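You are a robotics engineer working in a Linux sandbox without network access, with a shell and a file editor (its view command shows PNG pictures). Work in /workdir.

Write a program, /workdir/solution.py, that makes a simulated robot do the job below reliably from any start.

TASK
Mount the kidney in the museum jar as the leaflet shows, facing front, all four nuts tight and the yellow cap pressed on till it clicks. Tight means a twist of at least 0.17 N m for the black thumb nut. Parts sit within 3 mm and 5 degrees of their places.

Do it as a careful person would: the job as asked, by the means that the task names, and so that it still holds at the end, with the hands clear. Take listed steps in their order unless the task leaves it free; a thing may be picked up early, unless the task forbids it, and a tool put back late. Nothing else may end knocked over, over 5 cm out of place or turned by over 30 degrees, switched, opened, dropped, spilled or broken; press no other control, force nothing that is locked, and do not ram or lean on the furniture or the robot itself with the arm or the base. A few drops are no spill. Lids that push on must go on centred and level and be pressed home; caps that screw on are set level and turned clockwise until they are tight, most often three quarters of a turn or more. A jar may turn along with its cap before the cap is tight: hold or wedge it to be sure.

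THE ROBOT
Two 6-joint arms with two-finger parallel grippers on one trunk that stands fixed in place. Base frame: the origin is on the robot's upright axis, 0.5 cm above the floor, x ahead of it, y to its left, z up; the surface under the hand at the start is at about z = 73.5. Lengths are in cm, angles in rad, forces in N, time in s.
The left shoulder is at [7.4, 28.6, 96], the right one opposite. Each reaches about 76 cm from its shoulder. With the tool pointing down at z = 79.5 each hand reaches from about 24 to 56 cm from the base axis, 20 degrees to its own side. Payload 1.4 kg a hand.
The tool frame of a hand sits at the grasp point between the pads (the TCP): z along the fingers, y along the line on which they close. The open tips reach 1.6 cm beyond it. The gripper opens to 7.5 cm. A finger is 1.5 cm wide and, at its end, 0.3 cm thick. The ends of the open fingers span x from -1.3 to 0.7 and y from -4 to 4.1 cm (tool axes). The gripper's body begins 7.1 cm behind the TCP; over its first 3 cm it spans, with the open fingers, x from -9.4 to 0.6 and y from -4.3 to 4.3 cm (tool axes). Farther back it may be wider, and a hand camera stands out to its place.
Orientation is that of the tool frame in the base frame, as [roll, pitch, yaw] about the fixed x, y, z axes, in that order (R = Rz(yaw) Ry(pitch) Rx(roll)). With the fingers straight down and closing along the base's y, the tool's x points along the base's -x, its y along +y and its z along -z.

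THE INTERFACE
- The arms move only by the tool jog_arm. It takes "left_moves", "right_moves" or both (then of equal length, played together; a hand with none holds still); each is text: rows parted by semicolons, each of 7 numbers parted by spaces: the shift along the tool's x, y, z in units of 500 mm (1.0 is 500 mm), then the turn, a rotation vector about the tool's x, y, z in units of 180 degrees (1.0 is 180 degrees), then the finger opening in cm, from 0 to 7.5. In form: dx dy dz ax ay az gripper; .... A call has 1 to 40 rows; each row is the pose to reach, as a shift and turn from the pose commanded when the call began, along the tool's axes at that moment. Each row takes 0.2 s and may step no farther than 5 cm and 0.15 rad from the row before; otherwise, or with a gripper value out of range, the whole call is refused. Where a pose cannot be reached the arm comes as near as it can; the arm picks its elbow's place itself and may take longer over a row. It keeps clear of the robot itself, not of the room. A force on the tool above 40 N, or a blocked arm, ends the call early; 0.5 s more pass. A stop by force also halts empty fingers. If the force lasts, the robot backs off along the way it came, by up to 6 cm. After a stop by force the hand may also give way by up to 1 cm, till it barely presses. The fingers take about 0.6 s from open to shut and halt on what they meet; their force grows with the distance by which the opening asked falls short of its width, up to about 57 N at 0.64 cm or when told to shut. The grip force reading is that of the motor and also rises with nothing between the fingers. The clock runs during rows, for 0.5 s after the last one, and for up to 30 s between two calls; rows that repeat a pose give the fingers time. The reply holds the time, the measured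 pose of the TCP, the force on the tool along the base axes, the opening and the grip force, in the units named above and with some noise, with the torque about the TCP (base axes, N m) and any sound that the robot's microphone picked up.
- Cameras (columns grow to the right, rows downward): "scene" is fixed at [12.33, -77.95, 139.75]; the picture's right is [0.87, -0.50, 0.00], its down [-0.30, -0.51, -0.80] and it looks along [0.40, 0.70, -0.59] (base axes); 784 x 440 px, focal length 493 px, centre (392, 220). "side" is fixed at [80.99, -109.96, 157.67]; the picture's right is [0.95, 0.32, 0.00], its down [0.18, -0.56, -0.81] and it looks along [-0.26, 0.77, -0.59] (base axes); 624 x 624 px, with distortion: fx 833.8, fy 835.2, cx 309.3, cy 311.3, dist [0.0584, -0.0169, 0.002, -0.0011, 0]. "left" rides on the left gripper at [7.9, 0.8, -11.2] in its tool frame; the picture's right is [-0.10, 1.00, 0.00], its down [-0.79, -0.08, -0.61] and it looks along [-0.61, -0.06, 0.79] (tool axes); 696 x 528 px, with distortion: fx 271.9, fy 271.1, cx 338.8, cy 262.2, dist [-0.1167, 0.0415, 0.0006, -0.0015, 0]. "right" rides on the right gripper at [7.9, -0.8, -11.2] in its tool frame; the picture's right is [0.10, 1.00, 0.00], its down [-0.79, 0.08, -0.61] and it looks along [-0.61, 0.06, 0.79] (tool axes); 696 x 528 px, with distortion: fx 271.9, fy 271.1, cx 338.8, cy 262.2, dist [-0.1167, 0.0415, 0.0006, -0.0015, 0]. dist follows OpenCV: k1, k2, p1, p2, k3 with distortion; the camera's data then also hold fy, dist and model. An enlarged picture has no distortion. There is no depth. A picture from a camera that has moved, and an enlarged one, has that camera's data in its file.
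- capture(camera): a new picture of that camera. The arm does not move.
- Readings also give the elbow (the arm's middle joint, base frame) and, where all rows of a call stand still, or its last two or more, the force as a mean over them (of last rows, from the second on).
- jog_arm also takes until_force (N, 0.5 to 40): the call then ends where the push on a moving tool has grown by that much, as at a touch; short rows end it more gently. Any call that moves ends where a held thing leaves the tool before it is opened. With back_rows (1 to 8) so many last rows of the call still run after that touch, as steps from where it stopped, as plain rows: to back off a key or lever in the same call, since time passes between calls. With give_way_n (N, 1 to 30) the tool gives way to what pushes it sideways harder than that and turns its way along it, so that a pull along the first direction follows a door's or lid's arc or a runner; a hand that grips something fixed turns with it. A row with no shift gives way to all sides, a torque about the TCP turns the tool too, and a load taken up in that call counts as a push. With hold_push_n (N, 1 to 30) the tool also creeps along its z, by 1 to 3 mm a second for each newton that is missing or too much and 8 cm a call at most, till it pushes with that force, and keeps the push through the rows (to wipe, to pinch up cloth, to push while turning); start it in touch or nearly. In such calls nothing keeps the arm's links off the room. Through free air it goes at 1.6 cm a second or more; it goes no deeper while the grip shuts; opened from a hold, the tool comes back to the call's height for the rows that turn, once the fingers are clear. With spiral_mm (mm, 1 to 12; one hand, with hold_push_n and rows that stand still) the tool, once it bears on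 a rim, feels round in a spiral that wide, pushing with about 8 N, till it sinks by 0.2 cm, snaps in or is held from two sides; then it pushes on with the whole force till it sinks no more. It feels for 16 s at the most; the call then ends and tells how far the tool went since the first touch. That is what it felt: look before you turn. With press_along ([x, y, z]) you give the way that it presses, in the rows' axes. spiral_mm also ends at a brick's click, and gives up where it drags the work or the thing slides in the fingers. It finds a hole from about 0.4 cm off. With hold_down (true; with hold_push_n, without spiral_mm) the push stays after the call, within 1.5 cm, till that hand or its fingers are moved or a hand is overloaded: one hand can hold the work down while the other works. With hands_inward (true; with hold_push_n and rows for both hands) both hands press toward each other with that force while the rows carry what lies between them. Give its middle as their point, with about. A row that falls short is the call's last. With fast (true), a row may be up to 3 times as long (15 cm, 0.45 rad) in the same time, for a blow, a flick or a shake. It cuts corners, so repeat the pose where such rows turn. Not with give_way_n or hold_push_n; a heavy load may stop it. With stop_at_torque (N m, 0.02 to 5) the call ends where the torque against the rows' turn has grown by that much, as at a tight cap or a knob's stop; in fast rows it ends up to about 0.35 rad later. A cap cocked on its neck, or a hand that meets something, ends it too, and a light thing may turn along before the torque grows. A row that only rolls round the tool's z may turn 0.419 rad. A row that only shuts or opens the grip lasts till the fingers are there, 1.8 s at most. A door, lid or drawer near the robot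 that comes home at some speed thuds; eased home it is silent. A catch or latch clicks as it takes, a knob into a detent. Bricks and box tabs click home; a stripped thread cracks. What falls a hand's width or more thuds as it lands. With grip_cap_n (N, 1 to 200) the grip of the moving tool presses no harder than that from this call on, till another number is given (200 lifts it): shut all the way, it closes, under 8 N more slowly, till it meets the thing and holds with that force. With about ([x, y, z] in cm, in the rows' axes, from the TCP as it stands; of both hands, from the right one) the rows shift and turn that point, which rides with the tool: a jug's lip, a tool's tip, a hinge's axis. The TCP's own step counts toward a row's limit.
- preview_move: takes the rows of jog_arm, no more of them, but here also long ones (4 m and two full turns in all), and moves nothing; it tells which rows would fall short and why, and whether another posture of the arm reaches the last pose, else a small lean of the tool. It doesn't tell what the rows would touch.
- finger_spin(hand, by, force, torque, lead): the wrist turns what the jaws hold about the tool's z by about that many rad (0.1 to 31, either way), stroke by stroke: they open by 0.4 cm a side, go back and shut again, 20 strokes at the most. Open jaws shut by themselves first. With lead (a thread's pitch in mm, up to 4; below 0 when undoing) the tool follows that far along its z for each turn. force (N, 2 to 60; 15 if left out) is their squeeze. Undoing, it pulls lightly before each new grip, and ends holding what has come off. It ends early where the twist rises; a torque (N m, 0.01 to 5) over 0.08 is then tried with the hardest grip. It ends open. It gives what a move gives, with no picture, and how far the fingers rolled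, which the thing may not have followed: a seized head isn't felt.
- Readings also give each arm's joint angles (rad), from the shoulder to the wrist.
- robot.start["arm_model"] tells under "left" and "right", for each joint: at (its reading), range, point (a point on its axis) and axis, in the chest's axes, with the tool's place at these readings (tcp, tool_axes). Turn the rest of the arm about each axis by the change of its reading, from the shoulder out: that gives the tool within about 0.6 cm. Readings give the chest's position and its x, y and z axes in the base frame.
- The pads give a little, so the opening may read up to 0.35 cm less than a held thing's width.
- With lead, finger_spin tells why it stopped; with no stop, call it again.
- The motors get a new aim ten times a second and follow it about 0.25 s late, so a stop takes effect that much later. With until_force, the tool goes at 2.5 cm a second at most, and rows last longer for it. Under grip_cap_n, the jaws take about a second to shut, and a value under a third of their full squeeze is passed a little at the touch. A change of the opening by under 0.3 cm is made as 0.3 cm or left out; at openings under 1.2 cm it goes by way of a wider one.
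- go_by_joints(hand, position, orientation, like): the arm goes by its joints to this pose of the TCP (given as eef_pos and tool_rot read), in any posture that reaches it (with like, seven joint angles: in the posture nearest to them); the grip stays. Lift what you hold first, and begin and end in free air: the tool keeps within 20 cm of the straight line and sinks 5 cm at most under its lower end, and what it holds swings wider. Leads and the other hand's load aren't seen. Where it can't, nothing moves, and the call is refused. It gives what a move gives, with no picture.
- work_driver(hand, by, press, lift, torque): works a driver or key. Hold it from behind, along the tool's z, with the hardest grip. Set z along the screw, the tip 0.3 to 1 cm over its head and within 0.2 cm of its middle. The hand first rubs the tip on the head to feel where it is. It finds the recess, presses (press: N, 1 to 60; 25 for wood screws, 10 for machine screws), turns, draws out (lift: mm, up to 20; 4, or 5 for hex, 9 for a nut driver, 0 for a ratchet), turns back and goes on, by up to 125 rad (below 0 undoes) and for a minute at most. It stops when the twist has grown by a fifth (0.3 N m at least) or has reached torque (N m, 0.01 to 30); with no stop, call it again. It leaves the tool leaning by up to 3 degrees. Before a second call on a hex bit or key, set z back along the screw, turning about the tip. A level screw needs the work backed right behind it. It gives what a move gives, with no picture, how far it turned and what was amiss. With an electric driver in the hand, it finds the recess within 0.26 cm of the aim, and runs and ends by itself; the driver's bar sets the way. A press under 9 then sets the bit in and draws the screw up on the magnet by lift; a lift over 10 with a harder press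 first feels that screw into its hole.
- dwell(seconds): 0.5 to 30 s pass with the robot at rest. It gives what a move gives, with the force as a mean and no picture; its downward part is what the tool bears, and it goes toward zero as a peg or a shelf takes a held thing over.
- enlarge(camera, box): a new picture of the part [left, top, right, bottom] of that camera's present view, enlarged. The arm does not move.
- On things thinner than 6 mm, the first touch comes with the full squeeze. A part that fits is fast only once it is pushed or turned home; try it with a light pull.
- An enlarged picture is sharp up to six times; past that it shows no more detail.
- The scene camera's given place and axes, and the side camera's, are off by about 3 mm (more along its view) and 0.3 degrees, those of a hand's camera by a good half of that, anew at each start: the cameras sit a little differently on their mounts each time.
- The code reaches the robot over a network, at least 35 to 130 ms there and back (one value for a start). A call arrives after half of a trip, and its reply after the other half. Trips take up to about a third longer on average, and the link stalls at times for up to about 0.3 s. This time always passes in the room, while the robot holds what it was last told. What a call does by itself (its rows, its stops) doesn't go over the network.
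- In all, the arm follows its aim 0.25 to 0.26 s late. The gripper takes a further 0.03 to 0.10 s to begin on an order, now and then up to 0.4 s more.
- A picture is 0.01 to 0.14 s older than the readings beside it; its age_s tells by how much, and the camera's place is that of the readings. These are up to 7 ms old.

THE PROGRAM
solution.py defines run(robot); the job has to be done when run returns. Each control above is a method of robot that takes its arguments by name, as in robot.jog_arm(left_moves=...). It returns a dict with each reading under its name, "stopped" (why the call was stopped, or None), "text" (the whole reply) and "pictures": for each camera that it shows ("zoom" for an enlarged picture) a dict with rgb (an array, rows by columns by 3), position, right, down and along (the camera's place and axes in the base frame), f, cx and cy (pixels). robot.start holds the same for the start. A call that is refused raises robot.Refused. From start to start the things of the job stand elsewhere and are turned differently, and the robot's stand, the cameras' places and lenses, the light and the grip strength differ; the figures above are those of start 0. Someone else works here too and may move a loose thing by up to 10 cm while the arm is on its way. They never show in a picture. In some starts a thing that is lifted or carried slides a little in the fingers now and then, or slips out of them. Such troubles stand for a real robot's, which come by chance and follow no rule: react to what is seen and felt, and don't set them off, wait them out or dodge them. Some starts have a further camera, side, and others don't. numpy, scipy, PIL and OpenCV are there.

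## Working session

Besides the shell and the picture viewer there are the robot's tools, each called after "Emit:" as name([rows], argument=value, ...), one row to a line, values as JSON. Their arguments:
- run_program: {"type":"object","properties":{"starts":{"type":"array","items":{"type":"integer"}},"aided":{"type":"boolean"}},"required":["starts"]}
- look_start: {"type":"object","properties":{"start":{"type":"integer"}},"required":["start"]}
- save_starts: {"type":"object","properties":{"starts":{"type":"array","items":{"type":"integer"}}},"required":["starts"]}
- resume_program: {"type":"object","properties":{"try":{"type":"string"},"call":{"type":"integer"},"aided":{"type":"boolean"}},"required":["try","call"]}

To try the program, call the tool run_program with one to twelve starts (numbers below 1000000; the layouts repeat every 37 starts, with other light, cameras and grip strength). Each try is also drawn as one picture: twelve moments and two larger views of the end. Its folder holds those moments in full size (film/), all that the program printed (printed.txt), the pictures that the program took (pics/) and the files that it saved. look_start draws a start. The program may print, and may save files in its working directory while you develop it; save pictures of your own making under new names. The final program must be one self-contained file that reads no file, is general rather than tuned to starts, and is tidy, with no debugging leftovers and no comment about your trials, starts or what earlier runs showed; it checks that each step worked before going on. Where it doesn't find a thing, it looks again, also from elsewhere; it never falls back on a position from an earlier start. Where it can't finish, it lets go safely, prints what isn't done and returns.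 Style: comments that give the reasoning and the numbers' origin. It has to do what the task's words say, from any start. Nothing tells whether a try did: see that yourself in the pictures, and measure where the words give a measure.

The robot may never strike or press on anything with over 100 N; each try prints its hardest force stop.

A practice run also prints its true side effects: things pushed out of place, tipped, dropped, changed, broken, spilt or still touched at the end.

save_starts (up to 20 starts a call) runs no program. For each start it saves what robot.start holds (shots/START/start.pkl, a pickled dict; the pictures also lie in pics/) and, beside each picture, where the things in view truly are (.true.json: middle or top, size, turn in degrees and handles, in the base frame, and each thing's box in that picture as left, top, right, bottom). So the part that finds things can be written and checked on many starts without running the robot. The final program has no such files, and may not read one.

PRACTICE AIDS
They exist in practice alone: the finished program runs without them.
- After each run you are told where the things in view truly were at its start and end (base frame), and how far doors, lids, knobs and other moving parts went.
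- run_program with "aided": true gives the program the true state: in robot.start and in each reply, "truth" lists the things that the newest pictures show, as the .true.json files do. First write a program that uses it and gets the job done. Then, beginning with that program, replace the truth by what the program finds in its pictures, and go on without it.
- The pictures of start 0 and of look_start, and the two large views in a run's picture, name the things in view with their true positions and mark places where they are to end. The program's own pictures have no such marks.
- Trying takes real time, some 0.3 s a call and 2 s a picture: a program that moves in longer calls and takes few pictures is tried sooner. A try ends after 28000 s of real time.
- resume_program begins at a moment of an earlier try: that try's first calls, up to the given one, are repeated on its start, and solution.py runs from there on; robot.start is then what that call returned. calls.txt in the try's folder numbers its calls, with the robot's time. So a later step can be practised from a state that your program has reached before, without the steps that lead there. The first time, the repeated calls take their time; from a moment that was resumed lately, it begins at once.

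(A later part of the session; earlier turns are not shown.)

```bash
cd /workdir && cat p/2_shapes.py
```

```text
# ---------------------------------------------------------------------------
# Shapes. Sizes in cm, measured on close-up pictures from several sides. Each
# thing has its origin under its middle, x along its long side and z up; the
# jar's label and the kidney face -y.
# ---------------------------------------------------------------------------

# How an outline shows: the change of colour from outside to inside (zeros: any
# change), and the grey levels a pixel at which it counts as clear.
LOOKS = {"dark": ([-1 / 3] * 3, 3.0), "bright": ([1 / 3] * 3, 3.0), "red": ([1, -0.5, -0.5], 5.0),
         "blue": ([-0.8, -0.2, 1], 3.0), "yellow": ([0.5, 0.5, -1], 5.0), "wood": ([1, 0, -0.7], 3.0),
         "plain": ([0, 0, 0], 2.5), "steel": ([0, 0, 0], 5.0), "glass": ([0, 0, 0], 1.3)}

STUDS = np.array([[-6.8, 3.9], [6.8, -3.9], [6.8, 3.9], [-6.8, -3.9]])   # crosswise, as nuts are tightened
STUD_TOP = 16.73
JAR_FLOOR = 2.2
FLANGE_TOP = 14.0
FRONT_GROOVE, REAR_GROOVE = 0.355, 1.955      # y of their middles; they are 0.62 wide
SHEET_HEIGHT = 11.2
GASKET_THICKNESS, LID_THICKNESS = 0.4, 0.8
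LID_TOP = FLANGE_TOP + GASKET_THICKNESS + LID_THICKNESS
NECK_TOP = 2.8
REST_HEIGHT = 1.4
NUT_HEIGHT, NUT_WIDTH = 1.4, 2.5
THREAD_START, PITCH = 0.48, 0.08              # a nut slides down its stud to this height over the lid; M5
CAP_HEIGHT, CAP_WIDTH = 1.6, 2.7
MIDDLE = 0.9                                  # the height of the middle of a nut's head, and about that of the cap's
CAP_DEPTH, CAP_SNAP = 1.28, 0.12              # how far the cap goes over the neck, and the last of that under force


def both(half):
    return -half, half


def lathe(profile, x=0.0, y=0.0, n=32):
    """Points on upright circles, given as (radius, z)."""
    a = np.arange(n) * 2 * np.pi / n
    return np.vstack([np.c_[x + r * np.cos(a), y + r * np.sin(a), np.full(n, z)] for r, z in profile])


def rectangle(half_x, half_y, z):
    return grid(both(half_x), both(half_y), [z])[[0, 1, 3, 2]]


class Shape:
    """Edges to look for, solids that hide what lies behind them, and boxes to keep clear of."""

    def __init__(self):
        self.edges = np.zeros((0, 18))
        self.solids = []
        self.boxes = np.zeros((0, 3, 2))
        self.points = np.zeros((0, 3))

    def add(self, edges, look, weight, crease):
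        """Edges are (end, end, normal, normal). Facets of a round side make no crease."""
        tint, level = LOOKS[look]
        rows = [np.r_[a, b, m, n, tint, level, weight, crease * (np.dot(m, n) < 0.6)] for a, b, m, n in edges]
        self.edges = np.vstack([self.edges, rows])

    def convex(self, points, look=None, weight=1.0, crease=0.0, solid=True, above=-np.inf):
        """A convex part. Edges no higher than `above` are left out: shadows blur them."""
        hull = ConvexHull(points)
        planes = hull.equations
        if solid:
            self.solids.append(np.unique(planes.round(5), axis=0))
        if look:
            edges = [(*points[np.delete(hull.simplices[i], k)], planes[i, :3], planes[j, :3])
                     for i, neighbours in enumerate(hull.neighbors) for k, j in enumerate(neighbours)
                     if j > i and planes[i, :3] @ planes[j, :3] < 0.99999]
            self.add([e for e in edges if max(e[0][2], e[1][2]) > above + 1e-3], look, weight, crease)

    def opening(self, rim, look, weight=1.0, crease=1.0, facing=1):
        """The rim of a hole in a face that faces up (1) or down (-1)."""
        edges = []
        for a, b in zip(rim, np.roll(rim, -1, 0)):
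            wall = unit(np.cross(b - a, [0, 0, 1]))
            edges.append((a, b, [0, 0, facing], wall * np.sign(wall @ (rim.mean(0) - a))))
        self.add(edges, look, weight, crease)

    def distance(self, points):
        """From each point to the nearest solid, or a little less."""
        return np.min([(points @ planes[:, :3].T + planes[:, 3]).max(-1) for planes in self.solids], 0)

    def box(self, x, y, z):
        """Room that the thing takes up. Returns the corners; points every 1.5 cm mark the box's edges."""
        self.boxes = np.vstack([self.boxes, [np.sort([x, y, z])]])
        points = grid(*[np.linspace(a, b, int(abs(b - a) / 1.5) + 2) for a, b in (x, y, z)])
        on_faces = sum(np.isin(points[:, i], ends) for i, ends in enumerate((x, y, z)))
        self.points = np.vstack([self.points, points[on_faces >= 2]])
        return grid(x, y, z)


def jar_shape():
    s = Shape()
    s.box(both(9), both(6.5), (0, 1.52))
    s.box(both(5.8), both(3.4), (1.52, FLANGE_TOP))
    s.convex(np.vstack([grid(both(9), both(6.38), (0.12, 1.4)), grid(both(8.88), both(6.5), (0.12, 1.4)),
                        grid(both(8.88), both(6.38), (0, 1.52))]), "dark", above=0.12)
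    s.convex(s.box(both(8.2), both(5.3), (13.2, FLANGE_TOP)), "glass", 0.7, 0.5, solid=False)
    for x in (-5.2, -4.6), (4.6, 5.2):
        for a, b in (-0.46, 0.04), (0.67, 1.64), (2.27, 2.8):
            s.convex(np.vstack([grid(x, (a, b), (JAR_FLOOR, 13.1)), grid(x, (a + 0.2, b - 0.2), [13.71])]),
                     "plain", 0.6, 0.5)
    for x, y in STUDS:
        s.box((x - 0.25, x + 0.25), (y - 0.25, y + 0.25), (FLANGE_TOP, STUD_TOP))
        s.convex(lathe([(0.25, FLANGE_TOP), (0.25, STUD_TOP - 0.17), (0.14, STUD_TOP)], x, y, 16), "steel", 1.5)
    return s


def holder_shape():
    s = Shape()
    s.convex(s.box(both(7), both(6), (0, 0.78)), "wood", crease=0.5, above=0)
    for x in (-6.38, -3.62), (3.62, 6.38):
        for y in (-4.0, -2.73), (-2.06, -0.83), (2.0, 3.28), (3.94, 5.18):
            s.convex(s.box(x, y, (0.78, 3.38)), "steel", 0.5, 1.0, above=0.78)
    return s


def plate_shape():
    s = Shape()
    s.convex(s.box(both(5.1), both(0.22), (0, SHEET_HEIGHT)), "blue", crease=0.3)
    return s


def mount_shape():
    s = Shape()
    s.convex(s.box(both(5.1), both(0.23), (0, SHEET_HEIGHT)), "glass", crease=0.6, solid=False)
    for x, depth, z in [((-2.9, 1.2), 0.95, (3.2, 8.2)), ((-2.6, 1.2), 1.35, (2.4, 9)), ((-2.2, 0.8), 2.05, (1.5, 9.7)),
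                        ((-1.6, 0.8), 1.4, (1, 10.15)), ((1, 3.05), 1.05, (1, 5)), ((1, 3.6), 1.2, (5, 7.3))]:
        s.box(x, (-depth, -0.23), z)        # the kidney, then its ureter and its vessels
    # The kidney is a low dome on this outline (x, z). It is known less well than the glass.
    outline = np.array([(-3, 5.6), (-2.92, 7.4), (-2.5, 9), (-1.5, 10), (-0.45, 10.22), (0.5, 10), (1.05, 9.2),
                        (1, 2), (0.55, 1.25), (-0.4, 0.98), (-1.5, 1.2), (-2.45, 2.2), (-2.92, 3.8)])
    middle = np.array([-1, 5.6])
    s.convex(np.vstack([np.insert(middle + (outline - middle) * scale, 1, y, axis=1) for y, scale in
                        ((-0.23, 1), (-0.9, (0.97, 0.98)), (-1.6, (0.7, 0.9)), (-2.05, (0.25, 0.7)))]), "red", 0.3)
    return s


def gasket_shape():
    s = Shape()
    z = (0, GASKET_THICKNESS)
    s.convex(s.box(both(8.2), both(5.3), z), "red", crease=0.3, solid=False)
    s.opening(rectangle(5.19, 2.8, GASKET_THICKNESS), "red", crease=0.3)
    for side in -1, 1:
        s.convex(grid(both(8.2), (2.8 * side, 5.3 * side), z))
        s.convex(grid((5.19 * side, 8.2 * side), both(5.3), z))
    for x, y in STUDS:
        s.opening(lathe([(0.3, GASKET_THICKNESS)], x, y), "red", 2.0)
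    return s


def rest_shape():
    s = Shape()
    s.box(both(3.6), both(1.2), (0, 0.8))
    for x in (-5, -3.6), (3.6, 5):
        s.convex(s.box(x, both(6.2), (0, REST_HEIGHT)))
    return s


def lid_shape():
    s = Shape()
    s.convex(s.box(both(8.2), both(5.3), (0, LID_THICKNESS)), "glass", crease=0.7, solid=False)
    s.box(both(1), both(1), (LID_THICKNESS, NECK_TOP))
    s.convex(lathe([(1.0, LID_THICKNESS), (1.0, NECK_TOP)]), "steel", 2.0, 1.0)
    s.opening(lathe([(0.58, NECK_TOP)]), "steel", 2.0)
    for x, y in STUDS:
        s.opening(lathe([(0.32, LID_THICKNESS)], x, y), "glass")
    return s


def nut_shape():
    s = Shape()
    s.box(both(1.1), both(1.1), (0, NUT_HEIGHT))
    s.convex(lathe([(0.75, 0), (0.75, 0.45)]), "dark", 0.7)
    s.convex(lathe([(1.17, 0.42), (1.28, 0.52), (1.28, 1.2), (1.17, 1.3)]), "dark", 0.5)
    s.convex(lathe([(1.17, 1.3), (1.17, NUT_HEIGHT)]), "plain", 1.0, 1.0, above=1.3)      # its top shines grey
    s.opening(lathe([(0.275, NUT_HEIGHT)]), "bright", 2.0)
    s.opening(lathe([(0.275, 0)]), "bright", 2.0, facing=-1)
    s.opening(lathe([(0.73, 0)]), "plain", 2.0, facing=-1)      # the collar's end shines too, when it is up
    return s


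def cap_shape():
    s = Shape()
    s.box(both(1.2), both(1.2), (0, CAP_HEIGHT))
    s.convex(lathe([(1.35, 0), (1.35, 1.5), (1.25, CAP_HEIGHT)]), "yellow")
    s.opening(lathe([(1.03, 0)]), "plain", facing=-1)
    return s


# A finger from its tip to its root: tool z, the x of its two edges, and its thickness.
FINGER = np.array([(1.6, -0.55, 0.45, 0.22), (0, -1.75, 0.65, 0.48), (-1, -2.45, 0.67, 0.65), (-3, -3.9, 0.75, 1.33),
                   (-4.4, -5.3, 0.85, 1.85), (-5.7, -9.3, 1.0, 2.4), (-9, -9.4, 1.0, 2.4)])


def finger_outline(opening):
    """The fingertips as the hand's own camera sees them: the mean over many mountings of the camera."""
    s = Shape()
    path = np.array([(-2.39, 0, -0.94), (-1.74, 0, 0.08), (-0.49, 0, 1.44), (0.47, 0.02, 1.47), (0.61, 0.23, 1.45),
                     (0.64, 0.46, 0.03), (0.66, 0.69, -1.34), (0.72, 1.31, -3.01)]) + [-0.04, opening / 2, -0.02]
    for side in -1, 1:
        for a, b in zip(path * [1, side, 1], path[1:] * [1, side, 1]):
            to_eye = unit([7.9, 0, -11.2] - a)
            out = 0.1 * side * unit(np.cross(to_eye, b - a))
            s.add([(a, b, out + to_eye, out - to_eye)], "dark", 1, 0)
    return s


@lru_cache
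def hand_shape(opening):
    """What of a hand hides things, with 1 mm to spare."""
    s = Shape()
    for side in -1, 1:
        for part in FINGER[:3], FINGER[2:5], FINGER[4:]:
            s.convex(np.vstack([grid((a - 0.1, b + 0.1), side * (opening / 2 + np.array([-0.1, t + 0.1])), [z + 0.1])
                                for z, a, b, t in part]))
    s.convex(grid((-9.4, 0.8), both(4.6), (-6.3, -10.1)))
    s.convex(grid((-8, -1.2), both(3.3), (-10, -24)))
    s.convex(grid((-1.2, 7), both(1.2), (-11.8, -13)))
    s.convex(grid((6.9, 10.1), both(2), (-10.7, -13.9)))
    return s


@lru_cache
def hand_balls(opening):
    """A hand as balls (x, y, z, radius): points on the fingers, then body, motor and camera."""
    balls = []
    for z in 1.6, 1.0, 0.4, -0.3, -1, -1.8, -2.6, -3.5, -4.4, -5.1, -5.7, -7.3, -9:
        a, b, thickness = (np.interp(-z, -FINGER[:, 0], FINGER[:, i]) for i in (1, 2, 3))
        y = opening / 2 + np.array([0, thickness])
        balls.append(grid(np.linspace(a, b, min(int(b - a) + 2, 6)), np.r_[y, -y], [z], [0]))
    return np.vstack(balls + [grid((-7.8, -4.4, -1), (-2.7, 0, 2.7), [-8.6], [1.8]),
                              grid((-8.8, -6, -2.8, 0), both(3.7), [-7.7], [0.8]),
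                              grid([-4.4], [0], (-11.5, -15), [3.4]), CAMERA_BALLS])


# The camera and its bracket on the tool, the wrist on the fourth joint and the forearm on the third, as balls.
CAMERA_BALLS = np.array([(1.5, 0, -12, 1), (3, 0, -12, 1), (5, 0, -12, 1), (8.3, 0, -12, 2)])
WRIST_BALLS = np.array([(0, 0, 0, 4.2), (3.7, 0, 1.5, 4), (7.4, 0, 0, 3.5), (7.4, 0, 3, 4), (7.4, 0, 6.5, 4)])
FOREARM_BALLS = np.array([(0, 0, 0, 5.5)] + [(x, 0, 6, 4) for x in (4, 8, 12, 16, 20)])

# Where the robot won't let these balls go, as mapped with preview_move: its stand and its mast, and the upper arm.
BODY = np.array([[(-20, 18), (-45, 45), (0, 92)], [(-5, 5), (-5, 5), (0, 160)]], float)
UPPER_ARM = np.array([[(-4, 4), (-4, 4), (-4, 30)]], float)


def arm_shape(q):
    """What of an arm hides things, seen from its shoulder: upper arm, forearm and wrist."""
    s, frames = Shape(), links(q)
    s.convex(apply(frames[1], grid(both(4.5), both(4.5), (-4, 31))))
    s.convex(apply(frames[2], grid((-2, 27), both(4), (0, 10))))
    s.convex(apply(frames[3], grid((-3.5, 11), both(4), (-3.5, 10))))
    return s
```

```bash
cd /workdir && grep -n "^def \|^class \|    def " p/3_vision.py p/4_arms.py p/1_base.py | cut -c1-170; sed -n '/^def guesses/,$p' p/3_vision.py
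```

```text
p/3_vision.py:10:def on_table(distance, angle):
p/3_vision.py:15:class Frame:
p/3_vision.py:18:    def __init__(self, belief, T, parent, spread):
p/3_vision.py:27:    def local(self):
p/3_vision.py:30:    def move(self, step):
p/3_vision.py:33:    def twists(self):
p/3_vision.py:37:    def chain(self):
p/3_vision.py:41:    def known(self):
p/3_vision.py:45:    def pose(self):
p/3_vision.py:48:    def loosen(self, spread):
p/3_vision.py:51:    def put(self, parent, T, spread):
p/3_vision.py:58:class Thing(Frame):
p/3_vision.py:59:    def __init__(self, belief, name, shape):
p/3_vision.py:65:    def may_slide(self, distance):
p/3_vision.py:72:class Tool(Frame):
p/3_vision.py:83:    def __init__(self, belief, shoulder):
p/3_vision.py:89:    def shares(self, q):
p/3_vision.py:94:    def error(self, q):
p/3_vision.py:97:    def local(self):
p/3_vision.py:100:    def move(self, step):
p/3_vision.py:103:    def twists(self):
p/3_vision.py:108:    def read(self, q):
p/3_vision.py:119:class View:
p/3_vision.py:122:    def __init__(self, picture, camera):
p/3_vision.py:128:    def project(self, points):
p/3_vision.py:132:    def sample(self, pixels):
p/3_vision.py:137:class Outline:
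p/3_vision.py:143:    def __init__(self, view, thing):
p/3_vision.py:174:    def search(self, reach):
p/3_vision.py:190:    def slopes(self):
p/3_vision.py:199:    def matches(self):
p/3_vision.py:207:def nearest_edge(places, clarity, now, blur):
p/3_vision.py:213:class Belief:
p/3_vision.py:214:    def __init__(self):
p/3_vision.py:220:    def save(self):
p/3_vision.py:223:    def restore(self, saved):
p/3_vision.py:228:    def move(self, step):
p/3_vision.py:232:    def hidden(self, eye, points):
p/3_vision.py:249:    def slopes(self, mover, watcher, points, directions):
p/3_vision.py:258:    def measure(self, slopes, misses, spread):
p/3_vision.py:265:    def sight(self, thing, camera, place, spread):
p/3_vision.py:271:    def doubt(self, mover, watcher, points=((0, 0, 0),)):
p/3_vision.py:279:    def _hunt(self, A, places, clarity, weight, gone, width, reach):
p/3_vision.py:304:    def _fit(self, pairs, widths, moved):
p/3_vision.py:338:    def _fit_in_turn(self, views, things):
p/3_vision.py:360:    def observe(self, views, things):
p/3_vision.py:389:def flatten(view, table, height):
p/3_vision.py:402:def stencil(size, yaw):
p/3_vision.py:409:def colour_scores(flat, shown, colour, size, hole):
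p/3_vision.py:417:    def ramp(value, zero, one):
p/3_vision.py:432:def edge_scores(flat, shown, size):
p/3_vision.py:447:def likeness(view, kind, table):
p/3_vision.py:454:def guesses(views, kind, table, centre):
p/4_arms.py:5:class Camera(Frame):
p/4_arms.py:6:    def __init__(self, robot, belief, name, parent, parent_as_read, spread):
p/4_arms.py:13:    def pixels(self, seen):
p/4_arms.py:20:    def sees(self, points):
p/4_arms.py:24:    def look(self, points=None, margin=1.0):
p/4_arms.py:38:def row_length(A, B):
p/4_arms.py:44:class Arm:
p/4_arms.py:52:    def __init__(self, robot, belief, side, on_reply):
p/4_arms.py:66:    def take(self, reply):
p/4_arms.py:78:    def find_fingers(self):
p/4_arms.py:86:    def q(self):
p/4_arms.py:90:    def pose(self):
p/4_arms.py:93:    def pose_at(self, q):
p/4_arms.py:96:    def solve(self, T):
p/4_arms.py:106:    def balls(self, q, opening=None, load=True):
p/4_arms.py:115:    def play(self, postures, openings=None, **options):
p/4_arms.py:135:    def tie(self):
p/4_arms.py:143:    def follow(self, corners, pace=4.0):
p/4_arms.py:154:    def line(self, T, start=None):
p/4_arms.py:161:    def glide(self, T, pace=1.5):
p/4_arms.py:169:    def back_off(self, T):
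p/4_arms.py:173:    def kick(self, T, force=(0, 0, 0)):
p/4_arms.py:185:    def wind_up(self, q, force):
p/4_arms.py:189:    def settle(self, T, points=(PAD,), within=0.06, tries=8):
p/4_arms.py:203:    def fingers(self, opening, force=None):
p/1_base.py:28:class Trouble(Exception):
p/1_base.py:32:class Slipped(Trouble):
p/1_base.py:40:def shift(x=0.0, y=0.0, z=0.0):
p/1_base.py:47:def turn(axis, angle):
p/1_base.py:59:def apply(T, points):
p/1_base.py:64:def nudge(T, step):
p/1_base.py:71:def gap(A, B):
p/1_base.py:77:def norm(v):
p/1_base.py:81:def unit(v):
p/1_base.py:85:def yaw_of(T):
p/1_base.py:89:def wrap(angle):
p/1_base.py:93:def grid(*values):
p/1_base.py:114:def links(q):
p/1_base.py:123:def forward(q):
p/1_base.py:127:def inverse(T):
p/1_base.py:144:def jacobian(q, point=(0, 0, 0)):
p/1_base.py:152:def weight_torques(q):
p/1_base.py:163:def leaning(heading, lean):
def guesses(views, kind, table, centre):
    """Likely places of that kind of thing, best first, each as (camera, place, yaw, that camera's own score).
    A thing on the table shows alike in every view, unlike its picture on the leaflet; and the kit lies
    round a centre."""
    maps = [likeness(view, kind, table) for view in views]
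    accord = sum(np.array([cv2.dilate(s, np.ones((4, 4))) for s in scores]) * shown for scores, shown in maps)
    accord /= sum(shown for _, shown in maps) + 0.5
    accord *= np.exp(-(norm(grid(MAP_X, MAP_Y) - centre) / 50) ** 4).reshape(accord.shape[1:])
    found = []
    for view, (scores, _) in zip(views, maps):
        merit = accord * np.sqrt(scores)
        best = merit.max(0)
        for i, j in np.argwhere((best == cv2.dilate(best, np.ones((9, 9)))) & (best > 0.01)):
            place = np.array([MAP_X[i], MAP_Y[j], table.pose[2, 3] + PATCHES[kind][1]])
            found.append((best[i, j], view.camera, place, YAWS[merit[:, i, j].argmax()], scores[:, i, j].max()))
    return [f[1:] for f in sorted(found, key=lambda f: -f[0])]
```

```bash
cd /workdir && sed -n 213,453p p/3_vision.py
```

```text
class Belief:
    def __init__(self):
        self.frames = []
        self.covariance = np.zeros((0, 0))
        self.random = np.random.default_rng(0)
        self.evidence = 0.0        # how much the outlines explained of the last pictures

    def save(self):
        return self.covariance.copy(), [(f.value, f.parent, f.placed) for f in self.frames]

    def restore(self, saved):
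        self.covariance = saved[0].copy()
        for frame, state in zip(self.frames, saved[1]):
            frame.value, frame.parent, frame.placed = state

    def move(self, step):
        for frame in self.frames:
            frame.move(step[frame.slots])

    def hidden(self, eye, points):
        """Which points have a solid between them and the eye."""
        if len(points) > 4000:
            return np.concatenate([self.hidden(eye, part) for part in np.array_split(points, len(points) // 2000)])
        out = np.zeros(len(points), bool)
        for frame in self.frames:
            if frame.known and frame.shape and len(points):
                planes = (np.vstack(frame.shape.solids) @ inv(frame.pose)).astype(np.float32)
                starts = np.cumsum([0] + [len(s) for s in frame.shape.solids[:-1]])
                rate = planes[:, :3] @ (points - eye).astype(np.float32).T + np.float32(1e-9)
                # Solids count 0.1 mm smaller, so that they don't hide their own edges.
                cut = -(planes[:, :3] @ eye + planes[:, 3] + 0.01).astype(np.float32)[:, None] / rate
                enters = np.maximum.reduceat(np.where(rate < 0, cut, 0), starts).clip(0, None)
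                leaves = np.minimum.reduceat(np.where(rate > 0, cut, 1), starts).clip(None, 1)
                out |= ((0 < enters) & (enters < leaves)).any(0)
        return out

    def slopes(self, mover, watcher, points, directions):
        """How far points on one frame move along directions, as seen from another, with each number."""
        J = np.zeros((len(points), len(self.covariance)))
        for frame in set(mover.chain()) ^ set(watcher.chain()):
            W = frame.pose
            local = np.c_[directions @ W[:3, :3], np.cross(points - W[:3, 3], directions) @ W[:3, :3]]
            J[:, frame.slots] = local @ frame.twists() * (1 if frame in mover.chain() else -1)
        return J

    def measure(self, slopes, misses, spread):
        """Take in measurements, each good to `spread`, that exceed what was believed by `misses`."""
        PJ = self.covariance @ slopes.T
        gain = PJ @ inv(slopes @ PJ + np.eye(len(slopes)) * spread ** 2)
        self.move(gain @ misses)
        self.covariance = self.covariance - gain @ PJ.T

    def sight(self, thing, camera, place, spread):
        """Take in that a thing's upright axis passes within `spread` cm of the line of sight to a place."""
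        point = np.r_[thing.pose[:2, 3], place[2]]
        across = np.linalg.svd([place - camera.pose[:3, 3]])[2][1:]
        self.measure(self.slopes(thing, camera, np.array([point, point]), across), across @ (place - point), spread)

    def doubt(self, mover, watcher, points=((0, 0, 0),)):
        """The widest standard deviation of points on one frame, as seen from another."""
        widest = 0
        for point in apply(mover.pose, points):
            J = self.slopes(mover, watcher, np.tile(point, (3, 1)), np.eye(3))
            widest = max(widest, np.linalg.eigvalsh(J @ self.covariance @ J.T)[-1])
        return np.sqrt(widest)

    def _hunt(self, A, places, clarity, weight, gone, width, reach):
        """Cross-entropy search, along the ways in which the belief is least sure, for the step that
        lays most points on edges. Steps count in standard deviations; A turns them into pixels."""
        pick = self.random.choice(len(weight), 300, p=weight / weight.sum())
        _, sizes, ways = np.linalg.svd(A[pick], full_matrices=False)
        ways = ways[:max(1, min(10, (sizes > 0.4 * np.sqrt(len(pick))).sum()))]
        pixels = np.arange(-reach - 1, reach + 2)
        moves = (A[pick] @ ways.T).astype(np.float32)
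        blurs = np.geomspace(max(reach / 9, 1.5), 1.3, 9)
        tables = [np.pad((clarity[pick, :, None] * np.exp(-0.5 * ((places[pick, :, None] - pixels[1:-1]) / blur) ** 2))
                         .max(1), ((0, 0), (1, 1))).astype(np.float32).ravel() for blur in blurs]
        rows = np.arange(len(pick)) * len(pixels)
        found = []
        for start in width * np.array([0.3, 0.7, 1.0, 1.4])[:2 + 2 * (reach > 20)]:
            middle, root = np.zeros(len(ways)), np.eye(len(ways)) * start
            for table in tables:
                steps = middle + self.random.standard_normal((800, len(ways))) @ root.T
                at = (steps.astype(np.float32) @ moves.T + (reach + 1.5)).clip(0, len(pixels) - 1).astype(np.int32)
                score = table[rows + at].sum(1) - 0.4 * ((steps + ways @ gone) ** 2).sum(1)
                best = steps[np.argsort(-score)[:40]]
                middle = best[:12].mean(0)
                root = np.linalg.cholesky(np.atleast_2d(np.cov(best.T)) + 0.12 * root @ root.T)
            found.append((score.max(), middle @ ways))
        return max(found, key=lambda f: f[0])[1]

    def _fit(self, pairs, widths, moved):
        """Lay outlines, given as (view, thing), on their pictures, searching so many standard deviations
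        wide in turn. `moved` is how far the mean has come already from where the covariance was centred.
        Returns that anew, and for each outline its fit (0 by chance, 1 at best) and its weight."""
        n = len(moved)
        root = np.linalg.cholesky(self.covariance + 1e-12 * np.eye(n))
        gone, information = np.linalg.solve(root, moved), np.eye(n)
        for width in widths:
            outlines = [o for o in (Outline(*pair) for pair in pairs) if len(o.points) >= 12]
            if not outlines:
                break
            A = np.vstack([o.slopes() for o in outlines]) @ root
            doubt = np.percentile(norm(A), 95) * width
            reach = int(np.clip(2.5 * doubt, 10, 120))
            for o in outlines:
                o.search(reach)
            places, clarity, pixel_size = (np.concatenate([getattr(o, name) for o in outlines])
                                           for name in ("places", "clarity", "pixel_size"))
            # Errors along an outline hang together: count it as 40 free points at most, each good
            # to 0.6 pixels and to 0.15 mm of the shape.
            weight = np.concatenate([o.weight * min(1, 40 / o.weight.sum()) for o in outlines])
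            worth = weight / (0.6 ** 2 + (0.015 / pixel_size) ** 2)
            step = self._hunt(A, places, clarity, weight, gone, width, reach) if doubt > 1.5 else np.zeros(n)
            for blur in np.geomspace(2.2, 0.9, 8):
                way, trust = nearest_edge(places, clarity, A @ step, np.hypot(blur, 0.012 / pixel_size)[:, None])
                weighted = A.T * (worth * trust)
                information = weighted @ A + np.eye(n)
                step = step + np.linalg.solve(information, weighted @ way - step - gone)
            self.move(root @ step)
            gone += step
        self.covariance = root @ np.linalg.solve(information, root.T)
        return root @ gone, {(o.view, o.thing): (np.average(o.matches(), weights=o.weight), o.weight.sum())
                             for o in outlines}

    def _fit_in_turn(self, views, things):
        """Fit things to one picture after the other, searching wider while an outline fits badly,
        then all outlines that did fit together."""
        prior, moved, fits = self.covariance.copy(), np.zeros(len(self.covariance)), {}
        for view in views:
            before, tries = self.save(), []
            for width in 1, 2, 4:
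                self.restore(before)
                step, found = self._fit([(view, thing) for thing in things], (width, 0.3, 0), np.zeros_like(moved))
                tries.append((sum(fit * np.sqrt(weight) for fit, weight in found.values()) / width ** 0.15,
                              step, found, self.save()))
                if all(fit > 0.65 for fit, _ in found.values()):
                    break
            _, step, found, after = max(tries, key=lambda t: t[0])
            fits.update(found)
            good = any(fit > SEEN for fit, _ in found.values())
            self.restore(after if good else before)
            moved += step * good
        self.covariance = prior
        fits.update(self._fit([pair for pair in fits if fits[pair][0] > SEEN], (0, 0), moved)[1])
        return fits

    def observe(self, views, things):
        """Take in pictures of some things. The first picture can mislead, as of a sheet seen edge on, so
        where they disagree each gets its turn at being first. Returns the fit for each camera and thing."""
        before, tries = self.save(), []
        for first in range(max(len(views), 1)):
            self.restore(before)
            fits = self._fit_in_turn(views[first:] + views[:first], things)
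            tries.append((sum(fit * np.sqrt(weight) for fit, weight in fits.values()), fits, self.save()))
            if all(fit > 0.6 for fit, _ in fits.values()):
                break
        self.evidence, fits, after = max(tries, key=lambda t: t[0])
        self.restore(after)
        return {(view.camera, thing): fit for (view, thing), (fit, _) in fits.items()}


# ---------------------------------------------------------------------------
# First guesses, by colour, on a picture laid flat on the table.
# ---------------------------------------------------------------------------

MAP_STEP = 1 / 3
MAP_X, MAP_Y = np.arange(15, 98, MAP_STEP), np.arange(-70, 66, MAP_STEP)     # a little more than the arms reach
YAWS = np.arange(-180, 0, 5) * DEG           # those at which a thing's front is toward the robot

# For each kind: colour, the height at which that shows, half sizes of the patch and of its hole.
PATCHES = {"jar": ("dark", 1.2, (9, 6.5), (5.5, 3.2)), "holder": ("wood", 1.0, (7, 6), (0, 0)),
           "gasket": ("red", 1.8, (8.2, 5.3), (5.2, 2.8)), "lid": (None, 0.7, (8.2, 5.3), (0, 0)),
           "nut": ("dark", 1.0, (1.2, 1.2), (0, 0)), "cap": ("yellow", 1.0, (1.3, 1.3), (0, 0))}


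def flatten(view, table, height):
    """A view laid on the level at that height over the table, and which cells of the map it shows."""
    points = grid(MAP_X, MAP_Y, [table.pose[2, 3] + height])
    pixels = view.project(points)
    shown = (pixels > 0).all(1) & (pixels < view.size).all(1)
    shown[shown] = ~table.belief.hidden(view.camera.pose[:3, 3], points[shown])
    shown = shown.reshape(len(MAP_X), len(MAP_Y))
    flat = view.sample(pixels.reshape(len(MAP_X), len(MAP_Y), 2)) + 8
    if shown.any():
        flat /= np.median(flat[shown], axis=0)       # most of it is grey: this takes out the colour cast
    return flat, shown


def stencil(size, yaw):
    """The x and y, in a thing's own axes, of the cells round it."""
    radius = int((np.hypot(*size) + 2) / MAP_STEP)
    cells = np.arange(-radius, radius + 1) * MAP_STEP
    return apply(turn("z", -yaw), grid(cells, cells, [0]))[:, :2].T.reshape(2, len(cells), -1)


def colour_scores(flat, shown, colour, size, hole):
    """For each yaw and each cell, how much more of a colour a patch there has than its surroundings."""
    flat = np.where(shown[..., None], flat, 1)
    light = flat.mean(2)
    red, green, blue = np.moveaxis(flat, 2, 0) / light
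    small = size[0] < 2
    light = light * 80 / cv2.medianBlur((light * 80).clip(1, 255).astype(np.uint8), 25 if small else 121)

    def ramp(value, zero, one):
        return np.clip((value - zero) / (one - zero), 0, 1)

    evidence = shown * {"dark": ramp(light, 0.9, 0.55) * ramp(abs(red - blue), 0.45, 0.25),
                        "red": ramp(red - green, 0.3, 0.5),
                        "yellow": ramp(green - blue, 0.2, 0.45) * ramp(red - green, 0.55, 0.4),
                        "wood": ramp(red - blue, 0.1, 0.22) * ramp(red - green, 0.45, 0.3)}[colour]
    for yaw in YAWS[:1] if small else YAWS:
        x, y = np.abs(stencil(size, yaw))
        outside = np.hypot(x, y) - size[0] if small else np.maximum(x - size[0], y - size[1])
        patch = (outside < 0) & ~((x < hole[0]) & (y < hole[1]))
        around = (outside > 0.7) & (outside < 2)
        yield cv2.filter2D(evidence.astype(np.float32), -1, patch / patch.sum() - 1.5 * around / around.sum())


def edge_scores(flat, shown, size):
    """For each yaw and each cell, how well edges run along all four sides of a clear rectangle there."""
    light = cv2.GaussianBlur(np.log(flat[..., 0]), (0, 0), 0.8)      # greenish glass shows best in red
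    slope = (cv2.Sobel(light, -1, 0, 1) + 1j * cv2.Sobel(light, -1, 1, 0)) / 8
    # Squaring makes an edge count alike from either side; 1 % a cell is a clear edge.
    edges = slope ** 2 / (abs(slope) ** 2 + 0.01 ** 2) * cv2.erode(shown.astype(np.uint8), np.ones((5, 5)))
    for yaw in YAWS:
        x, y = stencil(size, yaw)
        facing = (edges * np.exp(-2j * yaw)).real.astype(np.float32)
        sides = [(1, (abs(x - end) < 0.35) & (abs(y) < size[1])) for end in both(size[0])]
        sides += [(-1, (abs(y - end) < 0.35) & (abs(x) < size[0])) for end in both(size[1])]
        scores = [cv2.filter2D(sign * facing, -1, side / side.sum()).clip(0.01, 1) for sign, side in sides]
        yield np.prod(scores, 0) ** 0.25


def likeness(view, kind, table):
    colour, height, size, hole = PATCHES[kind]
    flat, shown = flatten(view, table, height)
    scores = colour_scores(flat, shown, colour, size, hole) if colour else edge_scores(flat, shown, size)
    return np.array(list(scores)).clip(0, None), shown
```

```bash
cd /workdir && cat p/6_hands.py
```

```text
# ---------------------------------------------------------------------------
# Handling: taking a thing, bringing it over its seat, and lowering it.
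# ---------------------------------------------------------------------------

@dataclass
class Fitting:
    """How a part goes onto the jar. Heights count from its seat."""
    things: list           # any of these will do
    grips: np.ndarray      # tool poses on the part
    width: float           # of the part between the fingers
    force: float
    seats: np.ndarray      # the part's poses on the jar, all equally good
    keys: np.ndarray       # points of the part that have to meet their places
    entry: float           # the height at which it can first catch on something
    free: float            # the height at which it is let go
    rest: float = 0.0      # the height at which it then lies
    spots: tuple = ()      # where it can be pushed down if it sticks


ANY_TURN = turn("z", np.arange(0, 360, 12) * DEG)


def round_grips(height, short=0.0, step=4):
    """Grips on an upright round thing from every side, with the pads so far short of its axis."""
    heading, lean = grid(np.arange(-180, 180, 1.5 * step) * DEG, np.arange(20, 61, step) * DEG).T
    return turn("z", heading) @ shift(-short, 0, height) @ leaning(0, lean)


def merit_of(grips, ease):
    """Ease is worth having up to 3; beyond that, the more upright and the nearer the middle the better."""
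    return np.where(ease > 0.1, ease.clip(None, 3) - np.arccos(-grips[:, 2, 2]) - 0.15 * norm(grips[:, :2, 3]), -np.inf)


class Handler(Bench):
    EASY = 0.7         # the ease that leaves room for the corrections of a fine move
    SPARE = 1.8        # how much wider than a thing the fingers open
    RISE = 3.5         # the height from which they come down on it; the holder's slots are 2.6 deep

    def __init__(self, robot):
        super().__init__(robot)
        self.landings = []     # where the held part came from and where it goes, each as (parent, pose)

    def comfort(self, arm, poses, opening=None, ignoring=(), spare=0.0):
        """For each pose its ease, cut down where the arm has little clearance beyond `spare`."""
        q, ease = arm.solve(poses)
        reached = ease > 0
        if reached.any():
            room = self.room(arm, q[reached], opening, (*ignoring, self.table, self.other(arm)), load=False)
            ease[reached] = np.minimum(ease[reached], 4 * (room - spare))
        return ease

    def from_above(self, arm, thing, poses, ease):
        """The ease of poses at a thing, cut down where the arm has less than 4 cm of room to come down to them."""
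        ease, fair = np.minimum(ease, arm.solve(shift(z=self.RISE) @ poses)[1]), ease > 0
        if fair.any():
            above = arm.solve(shift(z=[[self.RISE], [2 * self.RISE]]) @ poses[fair])[0]
            room = self.room(arm, above, 4.0, [thing, self.table, self.other(arm)], load=False).min(0)
            ease[fair] = np.minimum(ease[fair], 1.6 * np.sqrt(room.clip(0.5, None) - 0.5))
        return ease

    def ease_at_jar(self, arm, fitting, jar, holder):
        """For each grip, its ease in fitting the part with the jar and the holder at these poses.
        One of the two may be an array of poses."""
        heights = np.array([fitting.free, fitting.entry + 1.5])
        tools = shift(z=heights)[:, None, None] @ fitting.seats[:, None] @ fitting.grips
        ease = arm.solve(jar[..., None, None, None, :, :] @ tools)[1].min(-3)
        if fitting.things == [self.plate]:      # the hand's camera hangs low, and the mount still stands beside the jar
            on_mount = (inv(holder @ self.mount.value) @ jar)[..., None, None, :, :] @ tools[0]
            clear = box_distance(apply(on_mount, CAMERA_BALLS[:, :3]), self.mount.shape.boxes) - CAMERA_BALLS[:, 3]
            ease = np.minimum(ease, clear.min(-1) - 0.3)
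        return ease.max(-2)

    def ease_of_taking(self, arm, thing, fitting):
        poses = thing.pose @ fitting.grips
        return self.from_above(arm, thing, poses, self.comfort(arm, poses, fitting.width + self.SPARE, [thing], 0.1))

    def best_grip(self, fitting):
        """The ease, arm, thing and grip that serve best both to take the part and to fit it."""
        options = []
        for arm in self.arms:
            at_jar = self.ease_at_jar(arm, fitting, self.jar.pose, self.holder.pose)
            for thing in fitting.things:
                ease = np.minimum(at_jar, self.ease_of_taking(arm, thing, fitting))
                merit = merit_of(fitting.grips, ease)
                options.append((merit.max(), ease[merit.argmax()], arm, thing, fitting.grips[merit.argmax()]))
        return max(options, key=lambda option: option[0])[1:]

    def pinch(self, arm, thing, width, force, more=0.35):
        """Shut the fingers on a thing. Their pads give, so the opening reads a little under its width."""
        arm.fingers(0, force)
        if not max(width - 0.45, 0.08) < arm.width < width + more:
            raise Trouble(f"the fingers shut to {arm.width:.2f} cm on the {thing.name}")

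    def fetch(self, fitting):
        """Take up a part so that it can be fitted. Returns the arm that holds it."""
        ease, arm, thing, grip = self.best_grip(fitting)
        log('grip', arm.side, ease, short(grip))
        if ease <= 0.1:
            raise Trouble(f"neither hand can bring the {thing.name} to the jar")
        self.take_up(arm, thing, grip, fitting)
        return arm

    def take_up(self, arm, thing, grip, fitting, heights=(RISE, 0.4)):
        """Come down on a part from above, looking from these heights, shut the fingers on it and lift it."""
        arm.fingers(fitting.width + self.SPARE)
        self.travel(arm, shift(z=self.RISE) @ thing.pose @ grip, [thing.pose @ grip])
        for height in heights:
            arm.settle(shift(z=height) @ thing.pose @ grip, within=0.12)
            self.confirm(self.group(thing)[:1], [arm.camera])
        arm.settle(thing.pose @ grip)
        T = inv(arm.pose) @ thing.pose
        self.pinch(arm, thing, fitting.width, fitting.force)
        log('shut', arm.width)
        self.landings = [(thing.parent, thing.value)]
        thing.put(arm.tool, T, self.slip(thing))
        arm.held = thing
        arm.glide(shift(z=self.RISE) @ arm.pose, 1.0)

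    def set_down(self, arm):
        """Put a held part back where it came from, and let go: only a little at first, lest it roll."""
        if arm.held:
            parent, T = self.landings[0]
            tool = parent.pose @ T @ inv(arm.held.value)
            self.travel(arm, shift(z=self.RISE) @ tool)
            arm.settle(shift(z=self.RISE) @ tool, within=0.12)
            arm.glide(tool, 0.7)
            arm.held.put(parent, T, self.slip(arm.held))
            arm.held = None
        for _ in range(2):
            arm.fingers(min(arm.width + 0.6, 7.5))
        self.withdraw(arm)

    def on_top(self, places):
        """Whether places lie where the kit is spread round the jar: inside the table's edges, short of the leaflet."""
        x, y = (places - self.jar.pose[:2, 3]).T
        return (-15 < x) & (x < 18) & (-33 < y) & (y < 25)

    def turning_place(self, arm, thing, leans, opening):
        """The free place, the heading and the leans at which a hand can tilt farthest."""
        places = grid(np.arange(34, 53, 3), np.arange(-40, 41, 5), np.arange(-180, 180, 20) * DEG)
        places = places[self.on_top(places[:, :2])]
        x, y, heading = places.T[..., None]
        poses = self.table.pose @ shift(x, y, MIDDLE) @ leaning(heading, leans)
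        fair = np.array([self.from_above(arm, thing, T, self.comfort(arm, T, opening, [thing], 0.5)) > self.EASY
                         for T in poses])
        best = (fair.sum(1) - norm(places[:, :2] - thing.pose[:2, 3]) / 30).argmax()
        return places[best, :2], places[best, 2], leans[fair[best]]

    def tip_up(self, thing, fitting):
        """Take up a round part that has fallen over, and set it down nearer to upright. Between its body
        meeting the table and its camera doing so, a hand tilts by just about a quarter turn."""
        axis, leans, options = thing.pose[:3, 2], np.arange(-34, 51, 6) * DEG, []
        headings = np.arange(24) * 15 * DEG if axis[2] < -0.7 else np.arctan2(axis[1], axis[0]) + np.array([0, np.pi])
        heading, lean = grid(headings, leans).T
        x, y, _ = apply(thing.pose, [(0, 0, MIDDLE)])[0]
        grips = inv(thing.pose) @ shift(x, y, self.table.pose[2, 3] + 1.0) @ leaning(heading, lean)
        for arm in self.arms:
            ease = self.ease_of_taking(arm, thing, replace(fitting, grips=grips))
            place, yaw, last_leans = self.turning_place(arm, thing, leans, fitting.width + self.SPARE)
            for i in np.flatnonzero(ease > 0.3):
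                for T in leaning(yaw, last_leans) @ inv(grips[i]):
                    tilt = np.arctan2(norm(T[:2, 2]), T[2, 2])
                    quarters = round(tilt / (np.pi / 2))
                    askew = abs(tilt - quarters * np.pi / 2)
                    if askew < (17 if quarters else 28) * DEG:      # it then falls onto that side
                        options.append((quarters + askew - 0.05 * min(ease[i], 3), arm, grips[i], place, T))
        if not options:
            raise Trouble(f"neither hand can set the {thing.name} upright")
        _, arm, grip, place, T = min(options, key=lambda option: option[0])
        log('tip', thing.name, arm.side, short(thing.pose @ grip), short(T))
        self.take_up(arm, thing, grip, fitting, [self.RISE])
        self.landings = [(self.table, lying(thing, place, T))]
        self.set_down(arm)
        thing.placed = False
        self.survey([thing])

    def slip(self, thing):
        """How far a thing may shift and turn in the fingers unnoticed. A sheet stays flat between them."""
        if thing in (self.plate, self.mount):
            return np.array([0.2, 0.06, 0.2, 0.012, 0.04, 0.01])
        return np.array([0.2, 0.2, 0.2, 0.04, 0.04, 0 if thing.round else 0.04])

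    def offset(self, thing, seat):
        """How far a thing is shifted and turned from its seat on the jar."""
        return gap(self.jar.pose @ seat, thing.pose)

    def over(self, arm, seat, height):
        """The tool pose that holds the thing at a height over its seat."""
        return self.jar.pose @ shift(z=height) @ seat @ inv(arm.held.value)

    def inspect(self, arm, thing, seat, fitting):
        """Look at a part and at the top of the jar round its seat."""
        around = np.vstack([apply(self.jar.pose @ seat @ shift(*d), fitting.keys)
                            for d in grid(both(1.5), both(1.5), fitting.entry + np.array([-2.5, 0.5]))])
        self.confirm([thing, self.jar], self.eyes(arm), np.vstack([around, apply(thing.pose, thing.shape.points)]))
        log('inspect', self.offset(thing, seat) * [1, 1, 1, 57, 57, 57], 'doubt %.3f' % self.belief.doubt(thing, self.jar, fitting.keys))

    def align(self, arm, seat, fitting, height, within):
        """By sight, bring the key points of the held part to a height straight over their places."""
        thing, keys = arm.held, fitting.keys
        for _ in range(4):
            arm.settle(self.over(arm, seat, height), apply(thing.value, keys), within)
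            thing.loosen(self.slip(thing) / 4)
            self.inspect(arm, thing, seat, fitting)
            miss = apply(inv(self.jar.pose @ seat) @ thing.pose, keys) - keys
            if norm(miss[:, :2]).max() < 2 * within and abs(miss[:, 2] - height).max() < 0.25:
                return

    def lower(self, arm, seat, fitting):
        """Lower the held part by steps, and tell whether it came all the way. The arm is soft, so a part
        that catches merely stays behind; it is then rubbed lightly toward its place till it sinks."""
        thing, height = arm.held, fitting.entry
        while height > fitting.free - 0.2:
            height = max(height - (0.35 if height > fitting.entry - 1.3 else 1.2), fitting.free - 0.2)
            arm.kick(self.over(arm, seat, height))
            log('lower %.2f' % height, self.offset(thing, seat) * [1, 1, 1, 57, 57, 57])
            for rubs in range(6):
                x, y, z = self.offset(thing, seat)[:3]
                if z < max(height, fitting.free) + 0.3:
                    break
                if rubs == 5:      # when nearly down, the fingertips have met the jar: the part drops the rest
                    return z < min(fitting.free + 1, fitting.entry - 1.3)
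                arm.kick(self.over(arm, seat @ shift(-0.6 * x, -0.6 * y), z), [0, 0, -0.7 - 0.15 * rubs])
                log('  rub', self.offset(thing, seat) * [1, 1, 1, 57, 57, 57])
        return True

    def place(self, arm, fitting):
        """Put the held part on its seat and let go. The arm trembles by about a millimetre as it
        moves, which is as much as the parts allow: one that catches is lifted and tried again."""
        thing = arm.held
        ease = np.min([self.comfort(arm, self.over(arm, fitting.seats, fitting.entry + 1.5)),
                       self.comfort(arm, self.over(arm, fitting.seats, fitting.free), spare=-0.6)], 0)
        seat = fitting.seats[ease.argmax()]
        self.landings[1:] = [(self.jar, shift(z=fitting.rest) @ seat)]
        later = [self.over(arm, seat, height) for height in (fitting.entry, fitting.free)]
        self.travel(arm, self.over(arm, seat, fitting.entry + 1.5), later)
        mouth = apply(self.jar.pose @ shift(z=fitting.entry) @ seat, fitting.keys)
        self.watch(self.other(arm), np.vstack([mouth + d for d in grid(both(0.8), both(0.8), [0.3])]),
                   mouth.mean(0) - arm.camera.pose[:3, 3], later, (15 if thing.round else 30) * DEG)
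        self.align(arm, seat, fitting, fitting.entry + 1.0, 0.15)
        for _ in range(8):
            self.align(arm, seat, fitting, fitting.entry + 0.3, 0.08)
            arm.settle(self.over(arm, seat, fitting.entry + 0.3), apply(thing.value, fitting.keys), 0.07)
            if self.lower(arm, seat, fitting):
                break
            arm.glide(self.over(arm, seat, fitting.entry + 0.4))
            thing.loosen(self.slip(thing))
        else:
            raise Trouble(f"the {thing.name} won't go down")
        arm.fingers(fitting.width + 0.65)
        thing.put(*self.landings[1], [0.05, 0.05, 0.3, 0.02, 0.02, 0 if thing.round else 0.01])
        arm.held = None
        self.withdraw(arm)
        self.inspect(arm, thing, seat, fitting)

    def point_at(self, thing, spot, grips, opening, force):
        """Bring a hand just over a spot on a thing, in one of some poses round it, such that it can press
        down there with a force. Returns the arm, and the pose at which it touches."""
        def at_spot():
            return shift(*apply(thing.pose, [spot])[0])

        poses, options = at_spot() @ grips, []
        for arm in self.arms:
            q = arm.solve(poses)[0]
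            told = q + [arm.wind_up(posture, [0, 0, -force]) for posture in q]
            ease = np.min([self.comfort(arm, shift(z=1.5) @ poses, opening, spare=0.5), arm.solve(arm.pose_at(told))[1],
                           self.comfort(arm, poses, opening, self.things)], 0)
            merit = merit_of(grips, self.from_above(arm, thing, poses, ease))
            options.append((merit.max(), arm, grips[merit.argmax()]))
        merit, arm, grip = max(options, key=lambda option: option[0])
        if merit == -np.inf:
            raise Trouble(f"neither hand can press on the {thing.name}")
        arm.fingers(opening, 20)
        self.travel(arm, shift(z=1.5) @ at_spot() @ grip)
        for cameras in self.eyes(arm), [arm.camera]:
            self.confirm([thing], cameras)
            arm.settle(shift(z=0.4) @ at_spot() @ grip, [inv(grip)[:3, 3]])
        return arm, at_spot() @ grip

    def press(self, thing, fitting, spot, most):
        """Press down on a spot of a part, harder and harder till it snaps home or the force is at
        its most, then see where it sits. Tells whether it snapped."""
        arm, tool = self.point_at(thing, spot, round_grips(PAD_HEIGHT - 0.15), 0, most)
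        self.heard, force, snapped = "", 0, False
        for height in 0.3, 0.2, 0.12, 0.05:      # a knock could make it latch before it is all the way down
            arm.kick(shift(z=height) @ tool)
        while force < most and not snapped and norm((tool - arm.pose)[:2, 3]) < 0.8:
            force += 2
            arm.kick(tool, [0, 0, -force])
            snapped = bool(re.search("snap|click", self.heard))
            log('press', force, (arm.pose - tool)[:3, 3], arm.force)
        self.withdraw(arm)
        thing.loosen(self.slip(thing))
        self.inspect(arm, thing, fitting.seats[0], fitting)
        return snapped

    def withdraw(self, arm):
        """Lift a hand out from among the things: straight up if it can, else drawing back as well."""
        back = unit((arm.shoulder.pose - arm.pose)[:2, 3])
        poses = np.array([shift(*back * b, up) @ arm.pose for up in (self.RISE, 2) for b in (0, 0.7, -0.7, 2, -2)])
        arm.back_off(poses[arm.solve(poses)[1].clip(None, 0.1).argmax()])
```

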